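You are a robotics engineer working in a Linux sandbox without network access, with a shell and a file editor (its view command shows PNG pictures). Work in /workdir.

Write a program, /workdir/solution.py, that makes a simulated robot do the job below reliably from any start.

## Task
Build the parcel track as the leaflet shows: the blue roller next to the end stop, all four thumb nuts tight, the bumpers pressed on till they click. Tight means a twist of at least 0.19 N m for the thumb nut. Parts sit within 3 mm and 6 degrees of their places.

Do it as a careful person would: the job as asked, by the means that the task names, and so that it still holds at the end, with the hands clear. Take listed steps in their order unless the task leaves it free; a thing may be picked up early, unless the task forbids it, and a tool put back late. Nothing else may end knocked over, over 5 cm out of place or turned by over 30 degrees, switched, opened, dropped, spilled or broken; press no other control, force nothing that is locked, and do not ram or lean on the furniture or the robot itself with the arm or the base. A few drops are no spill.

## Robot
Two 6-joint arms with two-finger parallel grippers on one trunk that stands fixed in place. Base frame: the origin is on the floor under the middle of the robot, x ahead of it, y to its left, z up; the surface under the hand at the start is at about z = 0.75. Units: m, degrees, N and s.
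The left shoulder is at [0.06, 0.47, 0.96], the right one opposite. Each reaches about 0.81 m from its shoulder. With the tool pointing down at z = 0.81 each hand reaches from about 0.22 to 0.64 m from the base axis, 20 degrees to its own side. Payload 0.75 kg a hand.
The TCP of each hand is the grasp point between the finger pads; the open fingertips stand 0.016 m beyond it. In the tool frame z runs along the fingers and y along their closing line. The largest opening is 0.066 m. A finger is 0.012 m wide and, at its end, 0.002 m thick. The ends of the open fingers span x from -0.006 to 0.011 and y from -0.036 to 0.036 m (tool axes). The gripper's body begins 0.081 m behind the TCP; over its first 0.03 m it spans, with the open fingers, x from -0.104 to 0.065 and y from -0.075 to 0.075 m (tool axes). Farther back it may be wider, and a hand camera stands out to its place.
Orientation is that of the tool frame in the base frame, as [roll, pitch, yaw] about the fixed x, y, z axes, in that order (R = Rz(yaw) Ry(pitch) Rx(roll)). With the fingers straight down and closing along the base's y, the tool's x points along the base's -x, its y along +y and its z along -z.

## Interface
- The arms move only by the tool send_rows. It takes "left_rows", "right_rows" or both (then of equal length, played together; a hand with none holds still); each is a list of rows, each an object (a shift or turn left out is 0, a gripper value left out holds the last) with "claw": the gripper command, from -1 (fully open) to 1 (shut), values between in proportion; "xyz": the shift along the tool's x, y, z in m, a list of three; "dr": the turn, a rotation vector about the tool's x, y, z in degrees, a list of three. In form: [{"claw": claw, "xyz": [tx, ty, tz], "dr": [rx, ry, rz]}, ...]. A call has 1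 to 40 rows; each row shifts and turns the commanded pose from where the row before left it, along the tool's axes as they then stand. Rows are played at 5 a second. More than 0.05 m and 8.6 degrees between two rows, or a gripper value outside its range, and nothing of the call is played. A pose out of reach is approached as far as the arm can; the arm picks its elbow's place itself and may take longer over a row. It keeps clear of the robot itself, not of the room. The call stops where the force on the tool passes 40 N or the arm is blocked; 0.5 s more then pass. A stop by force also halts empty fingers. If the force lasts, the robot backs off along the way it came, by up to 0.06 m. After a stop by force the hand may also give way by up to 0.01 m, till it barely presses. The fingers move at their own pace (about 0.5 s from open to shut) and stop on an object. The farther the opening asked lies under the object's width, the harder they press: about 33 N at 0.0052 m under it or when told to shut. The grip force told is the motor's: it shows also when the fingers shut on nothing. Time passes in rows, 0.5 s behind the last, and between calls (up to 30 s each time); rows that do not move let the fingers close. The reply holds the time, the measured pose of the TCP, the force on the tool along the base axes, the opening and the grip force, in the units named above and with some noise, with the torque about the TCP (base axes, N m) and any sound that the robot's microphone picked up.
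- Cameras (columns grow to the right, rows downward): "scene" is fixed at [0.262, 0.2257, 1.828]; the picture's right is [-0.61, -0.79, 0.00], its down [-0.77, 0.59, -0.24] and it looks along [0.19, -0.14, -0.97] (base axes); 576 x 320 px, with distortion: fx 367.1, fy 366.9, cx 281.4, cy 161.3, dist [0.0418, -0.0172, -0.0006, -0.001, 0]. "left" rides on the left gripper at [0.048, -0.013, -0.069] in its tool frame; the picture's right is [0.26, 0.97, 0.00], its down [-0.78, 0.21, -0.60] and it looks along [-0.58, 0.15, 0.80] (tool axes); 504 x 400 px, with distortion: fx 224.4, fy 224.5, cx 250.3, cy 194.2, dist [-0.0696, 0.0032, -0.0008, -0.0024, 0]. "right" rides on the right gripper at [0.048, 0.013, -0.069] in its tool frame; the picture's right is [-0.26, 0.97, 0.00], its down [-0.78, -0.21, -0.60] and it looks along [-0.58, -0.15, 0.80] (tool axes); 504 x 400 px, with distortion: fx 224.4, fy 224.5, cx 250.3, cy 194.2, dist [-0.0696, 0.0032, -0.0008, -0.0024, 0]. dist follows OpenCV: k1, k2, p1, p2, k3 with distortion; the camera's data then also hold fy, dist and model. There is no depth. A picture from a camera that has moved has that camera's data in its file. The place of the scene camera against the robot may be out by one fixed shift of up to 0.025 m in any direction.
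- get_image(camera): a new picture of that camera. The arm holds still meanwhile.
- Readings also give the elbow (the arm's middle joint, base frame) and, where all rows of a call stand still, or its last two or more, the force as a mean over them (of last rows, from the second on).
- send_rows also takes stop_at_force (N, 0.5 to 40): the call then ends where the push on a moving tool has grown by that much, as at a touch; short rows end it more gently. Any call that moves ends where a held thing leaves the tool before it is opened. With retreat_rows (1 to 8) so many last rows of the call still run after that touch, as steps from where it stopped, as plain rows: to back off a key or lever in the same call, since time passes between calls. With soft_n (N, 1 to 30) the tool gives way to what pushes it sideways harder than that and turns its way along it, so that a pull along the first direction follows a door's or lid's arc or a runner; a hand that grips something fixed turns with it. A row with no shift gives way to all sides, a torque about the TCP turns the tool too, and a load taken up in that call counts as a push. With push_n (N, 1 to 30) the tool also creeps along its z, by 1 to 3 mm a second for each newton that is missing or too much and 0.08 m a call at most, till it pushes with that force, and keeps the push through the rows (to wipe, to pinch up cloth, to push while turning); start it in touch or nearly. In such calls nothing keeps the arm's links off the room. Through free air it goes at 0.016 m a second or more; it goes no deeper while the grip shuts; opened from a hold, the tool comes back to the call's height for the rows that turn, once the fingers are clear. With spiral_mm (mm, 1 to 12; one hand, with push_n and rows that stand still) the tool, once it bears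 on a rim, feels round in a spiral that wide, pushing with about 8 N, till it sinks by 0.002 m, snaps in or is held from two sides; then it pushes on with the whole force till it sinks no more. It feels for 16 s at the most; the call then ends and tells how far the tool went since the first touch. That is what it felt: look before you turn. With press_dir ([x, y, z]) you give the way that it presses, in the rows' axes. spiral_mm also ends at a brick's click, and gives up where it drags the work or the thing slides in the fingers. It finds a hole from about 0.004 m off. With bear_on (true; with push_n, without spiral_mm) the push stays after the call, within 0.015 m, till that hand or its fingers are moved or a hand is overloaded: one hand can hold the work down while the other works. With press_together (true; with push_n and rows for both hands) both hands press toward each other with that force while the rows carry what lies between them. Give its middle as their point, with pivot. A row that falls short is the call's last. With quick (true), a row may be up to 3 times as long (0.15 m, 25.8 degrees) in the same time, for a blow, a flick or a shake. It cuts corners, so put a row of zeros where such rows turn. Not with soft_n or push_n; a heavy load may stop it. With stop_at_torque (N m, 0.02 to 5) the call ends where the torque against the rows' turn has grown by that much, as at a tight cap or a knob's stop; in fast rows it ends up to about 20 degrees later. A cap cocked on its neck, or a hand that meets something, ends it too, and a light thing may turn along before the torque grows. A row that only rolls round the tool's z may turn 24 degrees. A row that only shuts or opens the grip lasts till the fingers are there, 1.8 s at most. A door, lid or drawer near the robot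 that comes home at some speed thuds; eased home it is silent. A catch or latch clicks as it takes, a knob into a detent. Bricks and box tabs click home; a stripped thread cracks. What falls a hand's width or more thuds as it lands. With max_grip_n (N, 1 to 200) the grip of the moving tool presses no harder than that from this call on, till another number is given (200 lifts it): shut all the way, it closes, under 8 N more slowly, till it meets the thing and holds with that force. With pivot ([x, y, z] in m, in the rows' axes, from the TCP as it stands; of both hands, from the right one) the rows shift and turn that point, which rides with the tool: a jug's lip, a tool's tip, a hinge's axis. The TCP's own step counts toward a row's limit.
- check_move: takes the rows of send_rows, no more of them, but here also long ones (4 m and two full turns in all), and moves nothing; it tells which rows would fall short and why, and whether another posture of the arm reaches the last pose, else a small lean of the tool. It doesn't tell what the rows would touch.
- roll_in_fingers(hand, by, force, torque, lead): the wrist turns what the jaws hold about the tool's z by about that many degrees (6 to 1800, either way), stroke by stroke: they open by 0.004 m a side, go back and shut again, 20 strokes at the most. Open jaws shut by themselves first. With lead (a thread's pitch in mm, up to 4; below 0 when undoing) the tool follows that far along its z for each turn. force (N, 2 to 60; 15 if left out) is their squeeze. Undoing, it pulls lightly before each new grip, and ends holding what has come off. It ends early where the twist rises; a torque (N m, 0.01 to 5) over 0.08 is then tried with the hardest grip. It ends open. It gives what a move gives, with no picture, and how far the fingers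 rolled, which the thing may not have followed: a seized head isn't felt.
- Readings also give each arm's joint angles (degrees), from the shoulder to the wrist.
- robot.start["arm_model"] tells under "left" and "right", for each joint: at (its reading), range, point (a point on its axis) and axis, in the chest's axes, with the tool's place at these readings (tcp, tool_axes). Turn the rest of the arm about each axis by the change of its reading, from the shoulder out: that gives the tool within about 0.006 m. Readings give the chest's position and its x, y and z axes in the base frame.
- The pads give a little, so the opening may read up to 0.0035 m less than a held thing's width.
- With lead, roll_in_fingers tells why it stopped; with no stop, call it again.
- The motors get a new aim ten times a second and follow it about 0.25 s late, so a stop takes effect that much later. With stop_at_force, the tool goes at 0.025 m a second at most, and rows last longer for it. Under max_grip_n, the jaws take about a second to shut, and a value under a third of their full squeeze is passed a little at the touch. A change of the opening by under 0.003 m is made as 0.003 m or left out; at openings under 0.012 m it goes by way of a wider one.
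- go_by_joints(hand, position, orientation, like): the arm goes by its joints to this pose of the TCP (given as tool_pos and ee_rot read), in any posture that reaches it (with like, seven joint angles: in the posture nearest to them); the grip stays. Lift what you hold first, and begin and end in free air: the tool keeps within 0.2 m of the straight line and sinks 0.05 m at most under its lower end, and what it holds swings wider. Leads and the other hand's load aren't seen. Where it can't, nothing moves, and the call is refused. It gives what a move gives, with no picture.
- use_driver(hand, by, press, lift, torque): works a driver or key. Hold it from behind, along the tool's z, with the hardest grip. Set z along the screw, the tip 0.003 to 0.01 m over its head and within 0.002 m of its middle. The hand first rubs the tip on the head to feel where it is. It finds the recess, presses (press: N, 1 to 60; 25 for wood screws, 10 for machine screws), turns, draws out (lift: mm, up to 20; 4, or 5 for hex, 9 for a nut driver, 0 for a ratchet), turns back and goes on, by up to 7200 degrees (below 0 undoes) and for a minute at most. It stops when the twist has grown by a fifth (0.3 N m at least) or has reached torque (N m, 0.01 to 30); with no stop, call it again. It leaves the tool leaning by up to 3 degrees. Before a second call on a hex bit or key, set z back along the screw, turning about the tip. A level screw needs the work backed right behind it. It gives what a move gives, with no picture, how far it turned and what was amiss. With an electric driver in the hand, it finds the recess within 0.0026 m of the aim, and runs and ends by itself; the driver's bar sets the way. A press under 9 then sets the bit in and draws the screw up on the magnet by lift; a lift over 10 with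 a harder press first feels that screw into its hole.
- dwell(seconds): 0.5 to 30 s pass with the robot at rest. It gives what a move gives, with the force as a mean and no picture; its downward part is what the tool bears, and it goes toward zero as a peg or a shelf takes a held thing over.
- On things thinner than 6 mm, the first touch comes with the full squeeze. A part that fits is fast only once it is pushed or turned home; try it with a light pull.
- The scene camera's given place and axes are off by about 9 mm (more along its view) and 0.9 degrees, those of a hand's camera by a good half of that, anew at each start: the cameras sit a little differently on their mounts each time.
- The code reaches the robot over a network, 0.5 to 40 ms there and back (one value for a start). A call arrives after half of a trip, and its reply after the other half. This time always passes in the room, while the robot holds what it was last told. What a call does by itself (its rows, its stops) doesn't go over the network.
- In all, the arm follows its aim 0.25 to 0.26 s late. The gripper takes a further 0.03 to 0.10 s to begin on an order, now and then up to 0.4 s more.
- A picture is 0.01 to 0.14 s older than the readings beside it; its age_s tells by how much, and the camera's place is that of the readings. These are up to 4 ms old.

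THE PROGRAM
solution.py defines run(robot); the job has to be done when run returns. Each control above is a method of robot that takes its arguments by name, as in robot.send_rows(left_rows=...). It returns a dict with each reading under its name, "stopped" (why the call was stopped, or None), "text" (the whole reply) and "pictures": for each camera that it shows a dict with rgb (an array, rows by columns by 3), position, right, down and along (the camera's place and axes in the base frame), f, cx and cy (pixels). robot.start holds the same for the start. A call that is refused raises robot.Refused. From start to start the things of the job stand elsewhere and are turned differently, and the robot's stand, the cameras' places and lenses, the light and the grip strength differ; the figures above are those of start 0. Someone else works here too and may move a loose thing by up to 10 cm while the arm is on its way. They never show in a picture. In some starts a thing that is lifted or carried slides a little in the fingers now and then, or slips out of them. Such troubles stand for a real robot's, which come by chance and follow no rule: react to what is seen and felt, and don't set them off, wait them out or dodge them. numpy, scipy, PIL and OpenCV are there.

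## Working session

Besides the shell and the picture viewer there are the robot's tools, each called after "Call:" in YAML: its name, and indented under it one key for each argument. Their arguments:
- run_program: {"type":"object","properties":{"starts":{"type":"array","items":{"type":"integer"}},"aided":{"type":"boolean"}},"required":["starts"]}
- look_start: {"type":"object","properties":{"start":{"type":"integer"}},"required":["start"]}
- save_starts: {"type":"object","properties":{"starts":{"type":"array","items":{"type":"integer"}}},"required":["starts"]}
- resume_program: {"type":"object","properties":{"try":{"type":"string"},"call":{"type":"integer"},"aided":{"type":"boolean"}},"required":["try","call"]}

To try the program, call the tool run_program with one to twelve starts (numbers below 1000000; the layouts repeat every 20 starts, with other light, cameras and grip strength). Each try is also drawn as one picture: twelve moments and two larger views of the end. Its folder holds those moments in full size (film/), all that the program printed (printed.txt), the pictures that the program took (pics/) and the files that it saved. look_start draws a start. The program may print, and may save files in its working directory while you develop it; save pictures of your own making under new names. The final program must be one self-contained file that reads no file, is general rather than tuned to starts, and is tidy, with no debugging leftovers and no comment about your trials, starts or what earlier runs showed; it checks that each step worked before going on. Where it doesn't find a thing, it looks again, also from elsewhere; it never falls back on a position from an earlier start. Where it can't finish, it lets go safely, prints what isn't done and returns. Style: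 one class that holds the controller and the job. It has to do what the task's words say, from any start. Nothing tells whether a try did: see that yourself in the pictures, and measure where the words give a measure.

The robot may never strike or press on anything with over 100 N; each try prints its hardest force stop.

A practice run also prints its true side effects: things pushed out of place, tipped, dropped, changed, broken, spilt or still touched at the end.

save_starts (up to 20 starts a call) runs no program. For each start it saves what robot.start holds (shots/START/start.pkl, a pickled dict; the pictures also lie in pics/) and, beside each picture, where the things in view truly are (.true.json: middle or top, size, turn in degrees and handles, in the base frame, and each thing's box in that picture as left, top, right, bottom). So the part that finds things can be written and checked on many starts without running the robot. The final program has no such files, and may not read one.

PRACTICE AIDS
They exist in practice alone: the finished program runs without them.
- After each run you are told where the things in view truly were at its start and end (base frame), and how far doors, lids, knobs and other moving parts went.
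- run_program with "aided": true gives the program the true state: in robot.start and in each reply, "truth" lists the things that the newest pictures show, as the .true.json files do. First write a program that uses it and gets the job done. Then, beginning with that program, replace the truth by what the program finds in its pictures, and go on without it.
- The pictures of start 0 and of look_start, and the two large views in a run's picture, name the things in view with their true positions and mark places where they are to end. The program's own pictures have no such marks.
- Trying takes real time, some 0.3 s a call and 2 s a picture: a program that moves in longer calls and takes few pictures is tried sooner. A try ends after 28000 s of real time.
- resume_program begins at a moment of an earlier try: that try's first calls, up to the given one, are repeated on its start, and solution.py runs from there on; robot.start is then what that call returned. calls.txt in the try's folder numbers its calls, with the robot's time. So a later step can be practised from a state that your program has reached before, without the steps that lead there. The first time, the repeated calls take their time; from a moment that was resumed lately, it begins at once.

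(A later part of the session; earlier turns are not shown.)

```bash
cd /workdir && ls && wc -l src/* && cat mk.sh && cat src/a_geom.py
```

```text
ba.py
crop.py
dev.py
dev2.py
dev3.py
e1.py
e10.py
e11.py
e12.py
e13.py
e14.py
e2.py
e3.py
e4.py
e5.py
e6.py
e7.py
e8.py
e9.py
ed.py
fake.py
geo.py
lg.sh
lib0.py
map.npy
mk.sh
mo.py
mont.py
p1.py
p10.py
p11.py
p12.py
p13.py
p2.py
p3.py
p4.py
p5.py
p6.py
p7.py
p8.py
p9.py
pics
runs
shots
sm.py
solution.py
src
src_bak1
src_bak2
src_bak3
src_bak4
start0
t1.py
t10.py
t11.py
t12.py
t13.py
t14.py
t15.py
t16.py
t17.py
t2.py
t20.py
t21.py
t22.py
t23.py
t24.py
t25.py
t26.py
t27.py
t28.py
t29.py
t3.py
t30.py
t31.py
t32.py
t33.py
t34.py
t35.py
t36.py
t37.py
t38.py
t39.py
t4.py
t40.py
t41.py
t42.py
t43.py
t44.py
t45.py
t46.py
t47.py
t48.py
t49.py
t5.py
t50.py
t51.py
t52.py
t53.py
t54.py
t55.py
t56.py
t57.py
t58.py
t59.py
t6.py
t60.py
t61.py
t62.py
t63.py
t64.py
t65.py
t66.py
t67.py
t7.py
t8.py
t9.py
v
zo.py
    80 src/a_geom.py
   102 src/b_arm.py
   346 src/c_vision.py
   117 src/d_parts.py
   449 src/e_core.py
   463 src/f_job.py
   167 src/g_nuts.py
   111 src/g_zflow.py
   102 src/x_dev.py
  1937 total
#!/bin/bash
# mk.sh experiment.py [checkpoint.pkl]
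cd /workdir; cat src/a_geom.py src/c_vision.py src/b_arm.py src/d_parts.py src/e_core.py src/f_job.py src/g_*.py src/x_dev.py $1 > solution.py 2>/dev/null
[ -n "$2" ] && python3 -c "
import base64,zlib,pickle,sys
b=open('$2','rb').read();print('\nSTATE=%r'%base64.b64encode(zlib.compress(b)).decode());print('resume at call',pickle.loads(b)['calls'],file=sys.stderr)" >> solution.py
python3 -c "import ast;ast.parse(open('solution.py').read())"
import itertools

import cv2
import numpy as np
from scipy.linalg import block_diag
from scipy.spatial import ConvexHull
from scipy.spatial.transform import Rotation

EX, EY, EZ = np.eye(3)


# ---------------------------------------------------------------- rigid motions

def cheapest(option):
    return option[0]


def unit(v):
    return np.asarray(v, float) / np.linalg.norm(v)


def turn(axis, degrees):
    return Rotation.from_rotvec(unit(axis) * np.radians(degrees)).as_matrix()


def pose(position=(0, 0, 0), rotation=None):
    T = np.eye(4)
    T[:3, 3] = position
    if rotation is not None:
        T[:3, :3] = rotation
    return T


def inverse(T):
    return pose(-T[:3, :3].T @ T[:3, 3], T[:3, :3].T)


def carry(T, points):
    return np.asarray(points, float) @ T[:3, :3].T + T[:3, 3]


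def rotvec(R):
    return Rotation.from_matrix(R).as_rotvec()


def motion(twist, centre=(0, 0, 0)):
    """The motion that turns by twist[3:] (rad) about centre and then shifts by twist[:3]."""
    R = Rotation.from_rotvec(twist[3:]).as_matrix()
    return pose(twist[:3] + np.asarray(centre) - R @ np.asarray(centre), R)


def difference(A, B):
    """The twist about B's origin that takes pose B to pose A."""
    return np.r_[A[:3, 3] - B[:3, 3], rotvec(A[:3, :3] @ B[:3, :3].T)]


def lever(arm):
    """Maps a twist about one point to the same twist about a point that lies arm away."""
    L = np.eye(6)
    L[:3, 3:] = np.cross(np.eye(3), arm).T
    return L


def raised(T, height):
    return pose((0, 0, height)) @ T


def beside(attempt):
    """Small level shifts that wind outward from no shift at all."""
    return 0.0006 * np.sqrt(attempt) * np.array([np.cos(2.4 * attempt), np.sin(2.4 * attempt)])


def spread(mm, degrees, axes=np.eye(3)):
    """Covariance of a twist from its standard deviations along and about the given axes."""
    C = np.zeros((6, 6))
    C[:3, :3] = axes @ np.diag((np.ones(3) * mm / 1000) ** 2) @ axes.T
    C[3:, 3:] = axes @ np.diag(np.radians(np.ones(3) * degrees) ** 2) @ axes.T
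    return C
```

```bash
cd /workdir && cat src/c_vision.py
```

```text
# ---------------------------------------------------------------- shapes

def polyhedron(corners, paint, edges=True, step=0.003):
    """A convex solid: its planes, and points with directions along its edges."""
    corners = np.asarray(corners, float)
    planes = np.unique(np.round(ConvexHull(corners).equations, 7) + 0.0, axis=0)
    on = np.abs(corners @ planes[:, :3].T + planes[:, 3]) < 1e-6
    points, tangents = [np.zeros((0, 3))], [np.zeros((0, 3))]
    for i, j in itertools.combinations(range(len(corners)), 2):
        if edges and (on[i] & on[j]).sum() >= 2:
            span = corners[j] - corners[i]
            n = max(1, round(np.linalg.norm(span) / step))
            points.append(corners[i] + np.outer((np.arange(n) + 0.5) / n, span))
            tangents.append(np.tile(unit(span), (n, 1)))
    return dict(planes=planes, tube=None, paint=paint, points=np.vstack(points), tangents=np.vstack(tangents),
                hull=corners)


def box(xs, ys, zs, paint, **options):
    return polyhedron(list(itertools.product(xs, ys, zs)), paint, **options)


def cylinder(a, b, radius, paint, rims=(0, 1), sides=True, step=0.003):
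    """A round solid from a to b. Its side outline depends on the view and is made in outline()."""
    a, b = np.asarray(a, float), np.asarray(b, float)
    axis = unit(b - a)
    u = unit(np.cross(axis, EX if abs(axis[0]) < 0.9 else EY))
    angles = np.linspace(0, 2 * np.pi, max(14, round(2 * np.pi * radius / step)), endpoint=False)
    ring = np.outer(np.cos(angles), u) + np.outer(np.sin(angles), np.cross(axis, u))
    n = max(2, round(np.linalg.norm(b - a) / step)) if sides else 0
    return dict(planes=np.array([np.r_[-axis, axis @ a], np.r_[axis, -axis @ b]]), tube=(a, axis, radius),
                paint=paint, spine=a + np.outer((np.arange(n) + 0.5) / max(n, 1), b - a),
                points=np.vstack([np.zeros((0, 3))] + [(a, b)[k] + radius * ring for k in rims]),
                tangents=np.vstack([np.zeros((0, 3))] + [np.cross(axis, ring) for _ in rims]),
                hull=np.vstack([a + 1.03 * radius * ring, b + 1.03 * radius * ring]))


def skin(solids, step):
    """Points all over the surfaces of some solids."""
    points = []
    for s in solids:
        for a, b, c in s["hull"][ConvexHull(s["hull"]).simplices]:
            n = int(max(np.linalg.norm(b - a), np.linalg.norm(c - a)) / step) + 2
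            u, v = (w.reshape(-1, 1) for w in np.meshgrid(*[np.linspace(0, 1, n)] * 2))
            points.append(a + u * (b - a + v * (c - b)))
    points = np.vstack(points)
    points = points[np.unique(np.round(points / step), axis=0, return_index=True)[1]]
    return np.vstack([points] + [s["hull"] for s in solids])


def gap(solids, points):
    """Roughly the least distance from any of the points to some flat-faced solids."""
    return min((points @ s["planes"][:, :3].T + s["planes"][:, 3]).max(1).min() for s in solids)


def outline(solids, eye):
    """Points and directions of all edges that may show from eye (in the solids' own frame)."""
    points, tangents = [s["points"] for s in solids], [s["tangents"] for s in solids]
    for s in solids:
        if s["tube"] is not None and len(s["spine"]):
            a, axis, radius = s["tube"]
            out = eye - a - axis * ((eye - a) @ axis)
            cosine = min(1.0, radius / np.linalg.norm(out))
            for side in (-1, 1):
                offset = cosine * unit(out) + side * np.sqrt(1 - cosine ** 2) * np.cross(axis, unit(out))
                points.append(s["spine"] + radius * offset)
                tangents.append(np.tile(axis, (len(s["spine"]), 1)))
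    return np.vstack(points), np.vstack(tangents)


def cast(things, eye, rays):
    """Distance, expected colour and shininess of what each ray meets first among things = [(solids, pose)]."""
    depth, shiny = np.full(len(rays), np.inf), np.zeros(len(rays), bool)
    colour = np.full((len(rays), 3), np.nan)
    for solids, T in things:
        o, v = carry(inverse(T), eye), rays @ T[:3, :3]
        for s in solids:
            slope, gap = v @ s["planes"][:, :3].T, s["planes"][:, :3] @ o + s["planes"][:, 3]
            t = -gap / np.where(np.abs(slope) < 1e-12, 1e-12, slope)
            entries = np.where(slope <= -1e-12, t, -np.inf)
            near, far = entries.max(1), np.where(slope > -1e-12, t, np.inf).min(1)
            side = np.zeros(len(rays), bool)
            if s["tube"] is not None:
                a, axis, radius = s["tube"]
                w, f = o - a - axis * ((o - a) @ axis), v - np.outer(v @ axis, axis)
                A, B = (f * f).sum(1) + 1e-12, f @ w
                root = B * B - A * (w @ w - radius ** 2)
                first = (-B - np.sqrt(np.abs(root))) / A
                side = first > near
                near = np.maximum(near, first)
                far = np.where(root > 0, np.minimum(far, (-B + np.sqrt(np.abs(root))) / A), -np.inf)
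            hit = np.flatnonzero((near < far) & (near > 0) & (near < depth))
            if not len(hit):
                continue
            normal = s["planes"][entries[hit].argmax(1), :3]
            if s["tube"] is not None:
                normal = np.where(side[hit, None], (w + f[hit] * near[hit, None]) / radius, normal)
            top, flank = np.array(PAINT[s["paint"]], float)
            depth[hit], shiny[hit] = near[hit], s["paint"] == "chrome"
            colour[hit] = flank + np.maximum(normal @ T[2, :3], 0)[:, None] ** 2 * (top - flank)
            if s["paint"] == "chrome":
                colour[hit] += 230 * ((normal * f[hit]).sum(1) / np.sqrt(A[hit]))[:, None] ** 12
    return depth, colour, shiny


# ---------------------------------------------------------------- pictures

def make_view(picture):
    """A picture with its lens, its given pose and its brightness-normalised colour gradients."""
    u, _, v = np.linalg.svd(np.array([picture["right"], picture["down"], picture["along"]], float).T)
    rgb = np.asarray(picture["rgb"], np.float32)
    light = cv2.GaussianBlur(rgb.mean(2), (0, 0), 3.0)[..., None] + 0.12 * rgb.mean()
    fine, coarse = ([cv2.Sobel(cv2.GaussianBlur(rgb, (0, 0), blur), cv2.CV_32F, *d, ksize=3, scale=gain / 8) / light
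                     for d in ((1, 0), (0, 1))] for blur, gain in ((0.8, 1), (3.0, 1.5)))
    return dict(rgb=rgb, fine=fine, coarse=coarse, given=pose(picture["position"], u @ v),
                focal=np.array([picture["f"], picture.get("fy", picture["f"])], float),
                centre=np.array([picture["cx"], picture["cy"]], float),
                dist=np.array(picture.get("dist", [0] * 5), float))


def project(view, Q):
    """Pixels of points given in the camera's frame; points far outside the view land far outside the picture."""
    k1, k2, p1, p2, k3 = view["dist"].tolist()
    z = np.maximum(Q[..., 2], 1e-4)
    x, y = Q[..., 0] / z, Q[..., 1] / z
    r2 = np.minimum(x * x + y * y, 2.6)
    k = 1 + r2 * (k1 + r2 * (k2 + r2 * k3)) + np.clip(2 * (p1 * y + p2 * x), -0.05, 0.05)
    bent = np.stack([x * k + p2 * r2, y * k + p1 * r2], -1)
    return bent * view["focal"] + view["centre"]


def sight(view, pixels):
    """Unit rays in the camera's frame through the given pixels."""
    pixels = np.asarray(pixels, float)
    Q = np.concatenate([(pixels - view["centre"]) / view["focal"], np.ones(pixels.shape[:-1] + (1,))], -1)
    for _ in range(12):
        Q[..., :2] += (pixels - project(view, Q)) / view["focal"]
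    return Q / np.linalg.norm(Q, axis=-1, keepdims=True)


def sample(image, pixels):
    pixels = np.clip(pixels, -9, 2000).astype(np.float32)
    return cv2.remap(image, pixels[..., 0], pixels[..., 1], cv2.INTER_LINEAR)


def within(view, pixels, margin=3):
    size = np.array(view["rgb"].shape[1::-1])
    return ((pixels > margin) & (pixels < size - 1 - margin)).all(-1)


def expected_edges(view, camera, targets, others, limit=700):
    """Edge points of the targets that should show, with their normals in the picture and their colour steps."""
    eye, to_camera = camera[:3, 3], inverse(camera)
    found = [(outline(solids, carry(inverse(T), eye)), T) for solids, T in targets]
    P = np.vstack([carry(T, o[0]) for o, T in found])
    along = np.vstack([o[1] @ T[:3, :3].T for o, T in found])
    uv = project(view, carry(to_camera, P))
    tangent = project(view, carry(to_camera, P + 1e-4 * along)) - uv
    length = np.linalg.norm(tangent, axis=1)
    distance = np.linalg.norm(P - eye, axis=1)
    keep = within(view, uv) & (length * distance > 0.2e-4 * view["focal"][0])
    if "blind" in view:
        keep &= sample(view["blind"], uv[None])[0] == 0 if len(uv) else keep
    P, uv, distance = P[keep], uv[keep], distance[keep]
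    normal = tangent[keep] @ [[0, 1], [-1, 0]] / length[keep, None]
    keep = cast(targets + others, eye, (P - eye) / distance[:, None])[0] > distance - 0.0008
    P, uv, normal = P[keep], uv[keep], normal[keep]
    rays = sight(view, np.vstack([uv + 1.2 * normal, uv - 1.2 * normal])) @ camera[:3, :3].T
    _, colour, shiny = cast(targets + others, eye, rays)
    vague = np.split(shiny | np.isnan(colour[:, 0]), 2)
    (ahead, behind), either = np.split(colour, 2), np.logical_xor(*vague)
    step = (ahead - behind) / (0.5 * (ahead + behind).mean(1, keepdims=True) + 12)
    either &= ~(np.linalg.norm(step, axis=1) > 1.0)
    step[either] = 0.3
    size = np.nan_to_num(np.linalg.norm(step, axis=1))
    keep = np.flatnonzero((size > 0.3) & ~np.logical_and(*vague))
    cells = np.c_[np.round(uv[keep] / 2.5), np.round(normal[keep] * 1.4)]
    keep = keep[np.sort(np.unique(cells, axis=0, return_index=True)[1])]
    keep = keep[np.linspace(0, len(keep) - 1, min(limit, len(keep))).astype(int)]
    return dict(P=P[keep], normal=normal[keep], step=step[keep] / size[keep, None], either=either[keep])


def response(view, edges, pixels, scale="fine"):
    """How strongly each edge's colour step, or any step where that is not known, shows at pixels (edges by
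    candidates by 2), and how strongly it shows along the edge instead of across it."""
    du, dv = (sample(g, pixels) for g in view[scale])
    nu, nv = edges["normal"].astype(np.float32).T[:, :, None, None]
    value, skew = (np.where(edges["either"][:, None], 0.8 * np.sqrt(np.einsum("nkc,nkc->nk", g, g)),
                            np.einsum("nkc,nc->nk", g, edges["step"].astype(np.float32)))
                   for g in (du * nu + dv * nv, dv * nu - du * nv))
    if "blind" in view:
        value = value * (sample(view["blind"], pixels) == 0)
    return value, np.abs(skew)


def pixel_jacobian(view, camera, P, centre):
    to_camera = inverse(camera)
    uv = project(view, carry(to_camera, P))
    moves = [np.tile(e, (len(P), 1)) for e in np.eye(3)] + [np.cross(e, P - centre) for e in np.eye(3)]
    return uv, np.stack([(project(view, carry(to_camera, P + 1e-5 * m)) - uv) / 1e-5 for m in moves], -1)


def align(view, camera, targets, others, centre, prior, tries=1500):
    """Move the targets as one body about centre till their edges lie on those of the picture.

    Returns the twist, the information that the picture gives on it, the share of the expected edges
    that were found, the same for those that mark the ends of its length, and their number."""
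    rng = np.random.default_rng(0)
    values, vectors = np.linalg.eigh(prior)
    root = vectors * np.sqrt(np.maximum(values, 0))
    nothing = dict(twist=np.zeros(6), information=np.zeros((6, 6)), share=0.0, ends=0.0, count=0)

    def linear(edges, z):
        twist = root @ z
        return pixel_jacobian(view, camera, carry(motion(twist, centre), edges["P"]), centre + twist[:3])

    def edges_at(z):
        """The edges to expect; those that alone pin down some direction count for more."""
        M = motion(root @ z, centre)
        edges = expected_edges(view, camera, [(s, M @ T) for s, T in targets], others)
        edges["P"] = carry(inverse(M), edges["P"])
        J = np.einsum("nd,ndk->nk", edges["normal"], linear(edges, z)[1]) @ root
        leverage = (J @ np.linalg.inv(J.T @ J + 0.25 * len(J) * np.eye(6) + 1e-9 * np.eye(6)) * J).sum(1)
        edges["worth"] = 0.4 + 0.6 * np.minimum(leverage * len(J) / (leverage.sum() + 1e-9), 4)
        return edges

    def refine(edges, z, windows):
        for window in windows:
            uv, J = linear(edges, z)
            J = np.einsum("nd,ndk->nk", edges["normal"], J) @ root
            offsets = np.arange(-window - 1, window + 1.01, 0.5)
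            value, skew = response(view, edges, uv[:, None] + offsets[None, :, None] * edges["normal"][:, None])
            before, middle, after = value[:, :-2], value[:, 1:-1], value[:, 2:]
            peak = (middle >= before) & (middle > after) & (middle > 0.025 + 1.2 * skew[:, 1:-1])
            merit = peak * np.sqrt(np.clip(middle, 0, 0.3)) * np.exp(-0.5 * (offsets[1:-1] / (0.7 * window)) ** 2)
            rows, k = np.arange(len(uv)), merit.argmax(1)
            a, b, c = before[rows, k], middle[rows, k], after[rows, k]
            miss = offsets[k + 1] + 0.25 * np.clip((a - c) / np.minimum(a - 2 * b + c, -1e-9), -1, 1)
            trust = (merit[rows, k] > 0) * np.clip(b / 0.1, 0, 1)
            dz = np.zeros(6)
            for _ in range(4):
                left = miss - J @ dz
                weight = trust / (1 + (left / (0.25 * window)) ** 2) ** 2
                H = (J.T * weight) @ J / (0.4 * window) ** 2
                dz = np.linalg.solve(H + np.eye(6), (J.T * weight) @ miss / (0.4 * window) ** 2 - z)
            z = z + dz
        return z, weight, (trust > 0) & (np.abs(miss - J @ dz) < 1.0)

    edges = edges_at(np.zeros(6))
    if len(edges["P"]) < 8:
        return nothing
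    few = {k: v[::1 + len(v) // 260] for k, v in edges.items()}
    J = linear(few, np.zeros(6))[1] @ root
    wander = np.sqrt((J ** 2).sum((1, 2)).mean())
    guesses = [np.zeros(6)]
    if wander > 1.5:
        Q = carry(inverse(camera), few["P"]).astype(np.float32)
        moves = (np.array([lever(arm)[:3] for arm in few["P"] - centre]) @ root).astype(np.float32)
        moves = np.einsum("dc,ndk->nkc", camera[:3, :3].astype(np.float32), moves)
        pool = np.vstack([np.zeros(6), 1.3 * rng.standard_normal((tries, 6))])
        for reach, narrowing in ((1, 0.35), (0.35, 0.18), (0.18, 0.08), (0.08, 0.04), (0, None)):
            if narrowing and reach * wander < 1:
                continue
            value, skew = response(view, few, project(view, Q[:, None] + pool.astype(np.float32) @ moves),
                                   "coarse" if reach * wander > 4 else "fine")
            score = few["worth"] @ np.clip(value - 0.7 * skew, -0.02, 0.1) / 0.1 - (pool ** 2).sum(1)
            best = pool[np.argsort(-score)[:40]]
            if narrowing:
                pool = np.vstack([best, np.repeat(best, tries // 40, 0)
                                  + narrowing * rng.standard_normal((tries // 40 * 40, 6))])
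        for z in best:
            if len(guesses) < 6 and all(np.sqrt(((J @ (z - g)) ** 2).sum(1).mean()) > 2 for g in guesses):
                guesses.append(z)
    fits = [refine(few, z, (5, 4, 3, 2.5, 2)) for z in guesses]
    z = max(fits, key=lambda f: f[1] @ few["worth"] - 0.5 * f[0] @ f[0])[0]
    for windows in ((3, 2.5, 2), (2, 2, 2)):
        edges = edges_at(z)
        if len(edges["P"]) < 8:
            return nothing
        z, weight, good = refine(edges, z, windows)
    uv, J = linear(edges, z)
    J = np.einsum("nd,ndk->nk", edges["normal"], J)
    information = (J.T * weight) @ J / (0.4 ** 2 * (1 + weight.sum() / 25))
    lengthwise = np.abs(J[:, :3] @ motion(root @ z)[:3, :3] @ targets[0][1][:3, 0]) / np.linalg.norm(J[:, :3], axis=1)
    marks = lengthwise > 0.15
    return dict(twist=root @ z, information=information, share=float(np.average(good, weights=edges["worth"])),
                ends=(good & marks).sum() / max(marks.sum(), 4), count=int(good.sum()), middle=edges["P"].mean(0), pixels=uv, good=good, far=float(np.linalg.norm(z)))


def tone(colours):
    """Colours as logarithmic brightness and two weightier hue differences."""
    r, g, b = np.moveaxis(np.log(np.asarray(colours, np.float32) + 8), -1, 0)
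    return np.stack([(r + g + b) / 3, 1.6 * (r - g), 1.2 * (g - b)], -1).astype(np.float32)


def search(view, camera, solids, height, region, yaws, hidden=None, cell=0.002):
    """Look for a thing that lies on the mat, by comparing the picture's ground plan with rendered templates.

    region is ((x from, x to), (y from, y to)). Returns the grid's points with the best score and yaw at each."""
    radius = max(np.linalg.norm(s["hull"], axis=1).max() for s in solids) + 0.012
    xs, ys = (np.arange(a - radius, b + radius, cell) for a, b in region)
    grid = np.stack(np.meshgrid(xs, ys, [height], indexing="ij"), -1)[:, :, 0]
    pixels = project(view, carry(inverse(camera), grid))
    seen = within(view, pixels)
    if hidden is not None:
        seen &= sample(hidden, pixels) == 0

    def contrast(colours):
        ground = cv2.medianBlur(np.clip(colours, 0, 255).astype(np.uint8), 2 * round(0.05 / cell) + 1)
        return tone(colours) - tone(ground)

    plan = contrast(sample(view["rgb"], pixels)) * seen[..., None]
    power = (plan ** 2).sum(-1)
    middle = np.r_[np.mean(region, axis=1), height]
    steps = np.arange(-round(radius / cell), round(radius / cell) + 1) * cell
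    patch = np.stack(np.meshgrid(steps, steps, [0], indexing="ij"), -1)[:, :, 0]
    rays = (patch + middle - camera[:3, 3]).reshape(-1, 3)
    rays /= np.linalg.norm(rays, axis=1, keepdims=True)
    blur = max(0.6, 0.7 * np.linalg.norm(middle - camera[:3, 3]) / view["focal"][0] / cell)
    best, angle = np.zeros(seen.shape), np.zeros(seen.shape)

    def slide(image, kernel):
        return cv2.filter2D(image, -1, np.ascontiguousarray(kernel, np.float32), borderType=cv2.BORDER_CONSTANT)

    for yaw in yaws:
        colour = cast([(solids, pose(middle, turn(EZ, yaw)))], camera[:3, 3], rays)[1].reshape(patch.shape)
        body = ~np.isnan(colour[..., 0])
        colour[~body] = PAINT["mat"][0]
        template = cv2.GaussianBlur(colour, (0, 0), blur)
        template = contrast(template) if body.sum() * cell ** 2 > 0.02 else tone(template) - tone(PAINT["mat"][0])
        window = cv2.dilate(body.astype(np.float32), disc(round(0.007 / cell)))
        match = sum(slide(np.ascontiguousarray(plan[..., c]), template[..., c] * window) for c in range(3))
        score = 2 * match / (slide(power, window) + ((template ** 2).sum(-1) * window).sum())
        angle[score > best] = yaw
        best = np.maximum(best, score)
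    inside = np.all([(grid[..., k] >= a) & (grid[..., k] <= b) for k, (a, b) in enumerate(region)], axis=0)
    peaks = inside & (best > 0.25) & (best >= cv2.dilate(best, disc(3)))
    order = np.argsort(-best[peaks])[:60]
    return [(score, pose(point, turn(EZ, yaw)))
            for score, point, yaw in zip(best[peaks][order], grid[peaks][order], angle[peaks][order])]


def disc(radius):
    return cv2.getStructuringElement(cv2.MORPH_ELLIPSE, (2 * radius + 1, 2 * radius + 1))
```

```bash
cd /workdir && cat src/b_arm.py src/d_parts.py
```

```text
# ---------------------------------------------------------------- arm

HANDS = ("left", "right")
SIDE = {"left": 1, "right": -1}
SENSE = {"left": np.array([-1, 1, 1, -1, 1, -1]), "right": np.ones(6)}
UPPER_ARM, FOREARM, WRIST = np.array([0.05955, 0, 0.3]), 0.3, 0.1998
REACH, STRAIGHTEST, STRAIGHT = 0.6015, np.radians(25.2), 11.2
TRUNK_FRONT, TRUNK_TOP = 0.179, 0.84
DOWN = np.diag([-1.0, 1.0, -1.0])
JOINT_RANGE = np.radians([[-100, -60, 14, -150, 6, -168], [100, 68, 160, 150, 120, 168]])
STIFFNESS = np.array([100, 265, 227, 20, 40, 15.0])
DEAD_ZONE = np.radians([0.03, 0.03, 0.05, 0.1, 0.07, 0.15])


def other(hand):
    return HANDS[hand == HANDS[0]]


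def shoulder(hand):
    return pose((0.06, 0.47 * SIDE[hand], 0.96))


def claw_for(opening):
    return float(np.clip(1 - opening / 0.033, -1, 1))


def about_y(angle):
    c, s = np.cos(angle), np.sin(angle)
    return np.array([[c, 0, s], [0, 1, 0], [-s, 0, c]])


def about_z(angle):
    c, s = np.cos(angle), np.sin(angle)
    return np.array([[c, -s, 0], [s, c, 0], [0, 0, 1]])


def chain(q):
    """The tool's pose from the shoulder, and the twist that each joint gives it."""
    upper = about_z(q[0]) @ about_y(q[1])
    fore = upper @ about_y(q[2]) @ about_z(q[3])
    tool = fore @ about_y(q[4]) @ about_z(q[5])
    elbow = upper @ UPPER_ARM
    wrist = elbow + FOREARM * fore[:, 2]
    tip = wrist + WRIST * tool[:, 2]
    axes = np.array([EZ, upper[:, 1], upper[:, 1], fore[:, 2], fore[:, 1], tool[:, 2]])
    levers = np.array([tip, tip, tip - elbow, tip - wrist, tip - wrist, tip - wrist])
    return pose(tip, tool), np.vstack([np.cross(axes, levers).T, axes.T])


def joints_for(T):
    """Joint angles for a tool pose given from the shoulder, elbow up; None where it is out of reach."""
    w = T[:3, 3] - WRIST * T[:3, 2]
    upper, crook = np.linalg.norm(UPPER_ARM), np.arctan2(UPPER_ARM[0], UPPER_ARM[2])
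    cosine = (w @ w - upper ** 2 - FOREARM ** 2) / (2 * upper * FOREARM)
    if w @ w > REACH ** 2 or cosine < -1:
        return None
    bend = np.arccos(cosine)
    waist = np.arctan2(w[1], w[0])
    lift = np.arctan2(np.hypot(w[0], w[1]), w[2]) - np.arctan2(FOREARM * np.sin(bend), upper + FOREARM * cosine)
    M = (about_z(waist) @ about_y(lift + bend)).T @ T[:3, :3]
    return np.array([waist, lift - crook, bend + crook, np.arctan2(M[1, 2], M[0, 2]),
                     np.arccos(np.clip(M[2, 2], -1, 1)), np.arctan2(M[2, 1], -M[2, 0])])


def friction_band(q):
    """How far each joint rests from its command after it has risen (first row) and fallen (second row)."""
    load = -chain(q)[1][2]
    return np.radians([(-0.11, -0.4, -0.3, -0.15, -0.13, -0.12) + load * (0, 1.45, 1.5, 4.5, 1.5, 0),
                       (0.14, 0.15, 0.0, 0.08, 0.12, 0.1) + load * (0, 3.5, 2.6, 4.5, 1.5, 0)])


def finger(side, opening):
    """One finger in the tool's frame; only the sharp outline near its tip counts as edges."""
    def placed(mm):
        return np.array(mm, float) / 1000 * (1, side, 1) + (0, side * opening / 2, 0)

    heel, toe, back = (-2.2, 0, 16), (7.1, 0, 16), (7.1, 3.1, 16)
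    wedge = polyhedron(placed([heel, toe, back, (-2.2, 2, 16), (-25.5, 6.35, -50), (-25.5, 18, -50),
                               (15.65, 20.3, -25), (15.65, 5, -25), (12, 7, -50), (12, 24, -50)]), "robot", edges=False)
    lines = [placed(line) for line in ((heel, (-16.2, 3.8, -23.6)), (heel, toe), (back, (13.9, 16.9, -16.8)))]
    wedge["points"] = np.vstack([np.linspace(a, b, n)[1:-1] for (a, b), n in zip(lines, (42, 14, 42))])
    wedge["tangents"] = np.vstack([[unit(b - a)] * n for (a, b), n in zip(lines, (40, 12, 40))])
    section = ((15.65, -25), (21.5, -42), (24, -50), (21, -58), (12, -85), (-24, -85), (-28, -58), (-25.5, -50))
    root = polyhedron(placed([(x, y, z) for x, z in section for y in (2 - z / 11, 20.3 if z > -30 else 27)]),
                      "robot", edges=False)
    return [wedge, root]


def palm(hand):
    """Finger rail, motor housing, the block on its back, and the hand camera on its bracket, in the tool's frame."""
    y = -13 * SIDE[hand]
    spans = [((-32, 28), (-75, 75), (-115, -81)), ((-36, 32), (-40, 40), (-200, -115)),
             ((-104, -36), (-27, 27), (-135, -81)), ((26, 52), (y - 6, y + 6), (-94, -78))]
    R = turn(EZ, -15 * SIDE[hand]) @ turn(EY, -37)
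    camera = (48, y, -69) + np.array(list(itertools.product((-9, 9), (-9, 9), (-18, -0.5)))) @ R.T
    return ([box(*(np.array(span) / 1000), "robot", edges=False) for span in spans]
            + [polyhedron(camera / 1000, "robot", edges=False)])


FINGER_SKIN, PALM_SKIN = skin(finger(1, 0), 0.0035), {hand: skin(palm(hand), 0.008) for hand in HANDS}


# ---------------------------------------------------------------- the kit

# Colours of each material's top and flank in a picture whose mat is as bright as given here.
PAINT = dict(mat=((100, 114, 110), (73, 76, 73)), table=((150, 142, 105), (100, 95, 70)),
             wood=((140, 110, 70), (95, 75, 48)), robot=((35, 35, 35), (30, 30, 30)),
             rail=((145, 153, 156), (65, 72, 73)), floor=((69, 75, 78), (32, 37, 36)),
             chrome=((190, 192, 192), (135, 138, 138)),
             steel=((185, 190, 190), (135, 140, 140)), peg=((130, 136, 134), (93, 97, 95)),
             black=((35, 38, 38), (35, 38, 38)), blue=((63, 107, 175), (38, 62, 100)),
             guide=((200, 170, 60), (125, 105, 35)), hole=((60, 50, 15), (60, 50, 15)),
             nut=((43, 45, 47), (36, 38, 40)), bore=((11, 12, 13), (11, 12, 13)),
             bumper=((194, 99, 45), (165, 84, 38)), stop=((155, 60, 51), (135, 50, 42)))

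# The frame's origin is its middle at the height of the rails' tops; x runs across it and y along it.
MAT, MAT_TOP, RAIL_TOP = ((-0.25, 0.124), (-0.44, 0.44)), 0.758, 0.804
RAIL_X, STUD_Y, PEG_Y, STOP_Y = 0.076, 0.115, 0.184, -0.182
SLOT_Y = 0.046 * np.arange(3, -4, -1)
STUD_TOP, PEG_TOP, FLOOR, STOP_DEPTH, ROLLER_ENTRY = 0.0235, 0.017, -0.0365, 0.026, 0.021

# Heights over its seat at which a nut meets the stud and its thread, the thread's pitch, and the twist asked for.
NUT_ENTRY, THREAD, PITCH, TIGHT = 0.0095, 0.006, 0.001, 0.19


def frame_solids():
    bottom, groove = MAT_TOP - RAIL_TOP, -0.012
    solids = [box((-0.068, 0.068), (-0.2, 0.2), (bottom, FLOOR), "floor")]
    for x in (-RAIL_X, RAIL_X):
        xs = (x - 0.008, x + 0.008)
        sides = [[(0.2, groove), (0.2, 0)]]
        for y in SLOT_Y:
            sides += [[(y + s * 0.0047, groove), (y + s * 0.0047, -0.004), (y + s * 0.0063, 0)] for s in (1, -1)]
        sides += [[(STOP_Y + s * 0.0036, groove), (STOP_Y + s * 0.0036, -0.003), (STOP_Y + s * 0.0055, 0)]
                  for s in (1, -1)] + [[(-0.2, groove), (-0.2, 0)]]
        solids += [polyhedron([(a, b, c) for a in xs for b, c in first + second], "rail")
                   for first, second in zip(sides[::2], sides[1::2])]
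        solids += [box(xs, (-0.2, 0.2), (bottom, -STOP_DEPTH), "rail"),
                   box(xs, (STOP_Y + 0.0036, 0.2), (-STOP_DEPTH, groove), "rail"),
                   box(xs, (-0.2, STOP_Y - 0.0036), (-STOP_DEPTH, groove), "rail"),
                   box(np.sign(x) * np.array([0.0845, 0.087]), (STOP_Y - 0.012, STOP_Y + 0.012), (bottom, 0), "rail")]
        solids += [cylinder((x, y, 0), (x, y, STUD_TOP), 0.0025, "steel", step=0.0015) for y in (-STUD_Y, STUD_Y)]
        solids.append(cylinder((x, PEG_Y, 0), (x, PEG_Y, PEG_TOP), 0.0037, "peg", rims=(0,), step=0.0015))
    return solids


def bench_solids():
    """Mat, table and the ledge behind them, in the axes that the frame has at first."""
    top = MAT_TOP - RAIL_TOP
    return [box(*MAT, (top - 0.008, top), "mat", edges=False),
            box((-0.272, 0.15), (-0.8, 0.8), (top - 0.05, top - 0.008), "table", edges=False),
            box((0.124, 0.133), (-0.44, 0.44), (top, top + 0.026), "wood", edges=False)]


def roller_solids(paint):
    return [cylinder((-0.0642, 0, 0), (0.0642, 0, 0), 0.013, paint, step=0.002),
            cylinder((-0.066, 0, 0), (0.066, 0, 0), 0.0108, paint, sides=False, step=0.001),
            cylinder((-0.0662, 0, 0), (0.0662, 0, 0), 0.0093, "black", sides=False, step=0.0015),
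            cylinder((-0.0828, 0, 0), (0.0828, 0, 0), 0.0039, "chrome", step=0.0015)]


def bore(x, top, radius, paint):
    return cylinder((x, 0, top - 0.002), (x, 0, top + 0.00005), radius, paint, rims=(1,), sides=False, step=0.001)


# Each part has its origin in its middle, its length along x and its width, between the fingers, along y.
# It looks the same when turned about spins, and counts as found where its template matches with that score.
KINDS = dict(
    steel=dict(title="steel roller",
               solids=roller_solids("chrome"), count=6, size=(0.166, 0.026, 0.026), spins=EX, score=0.48),
    blue=dict(title="blue roller",
              solids=roller_solids("blue"), count=1, size=(0.166, 0.026, 0.026), spins=EX, score=0.48),
    stop=dict(title="end stop",
              solids=[box((-0.0824, 0.0824), (-0.0024, 0.0024), (-0.0304, 0.0304), "stop")],
              count=1, size=(0.166, 0.006, 0.062), spins=None, score=0.48),
    guide=dict(title="side guide",
               solids=[box((-0.155, 0.155), (-0.0075, 0.0075), (-0.007, 0.007), "guide")]
               + [bore(x, 0.007, 0.0037, "hole") for x in (-STUD_Y, STUD_Y)],
               count=2, size=(0.31, 0.015, 0.014), spins=None, score=0.48),
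    nut=dict(title="thumb nut",
             solids=[cylinder((0, 0, -0.003), (0, 0, 0.008), 0.0126, "nut", step=0.001),
                     cylinder((0, 0, -0.0035), (0, 0, 0.009), 0.0116, "nut", sides=False, step=0.001),
                     cylinder((0, 0, -0.009), (0, 0, -0.0035), 0.0055, "wood", rims=(0,), step=0.001),
                     bore(0, 0.009, 0.0032, "bore")],
             count=4, size=(0.025, 0.025, 0.018), spins=EZ, score=0.78),
    bumper=dict(title="bumper",
                solids=[cylinder((0, 0, -0.01), (0, 0, 0.008), 0.0139, "bumper", step=0.001),
                        cylinder((0, 0, -0.011), (0, 0, 0.01), 0.012, "bumper", sides=False, step=0.001),
                        cylinder((0, 0, 0.01), (0, 0, 0.011), 0.008, "bumper", rims=(1,), sides=False, step=0.001)],
                count=2, size=(0.028, 0.028, 0.022), spins=EZ, score=0.78))


def variants(kind, step=1.0):
    """Turns that leave a part looking the same and that a grasp may make use of."""
    if kind in ("nut", "bumper"):
        return [pose(rotation=turn(EZ, a)) for a in np.arange(0, 360, 10 * step)]
    rolls = np.arange(-36, 37, 4 * step) if kind in ("steel", "blue") else [0]
    return [pose(rotation=turn(EZ, a) @ turn(EX, b)) for a in (0, 180) for b in rolls]


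def grasp(kind, lean, offset=0.0, roll=0.0):
    """The tool's pose on a part: leaning along it, offset from its middle and rolled about its length."""
    height, depth, lowest = dict(steel=(0, 0.007, -0.008), blue=(0, 0.007, -0.008), stop=(0.021, 0.008, 0.011),
                                 guide=(0, 0.005, -0.0045), nut=(0.003, 0.007, -0.005),
                                 bumper=(0.002, 0.008, -0.006))[kind]
    if roll:
        depth, lowest = 0.008, -1
    R = turn(EY, -lean) @ DOWN
    T = pose((offset, 0, height) - R @ (0.0025, 0, 0.016 - depth), R)
    T[2, 3] += max(0, lowest - carry(T, [(-0.0022, 0, 0.016), (0.0071, 0, 0.016)])[:, 2].min())
    return pose(rotation=turn(EX, roll)) @ T


def level(T, kind):
    """The pose of a part that lies flat, with the heading and place that T has."""
    heading = np.arctan2(T[1, 0], T[0, 0]) if kind not in ("nut", "bumper") else 0.0
    return pose(T[:3, 3], about_z(heading))
```

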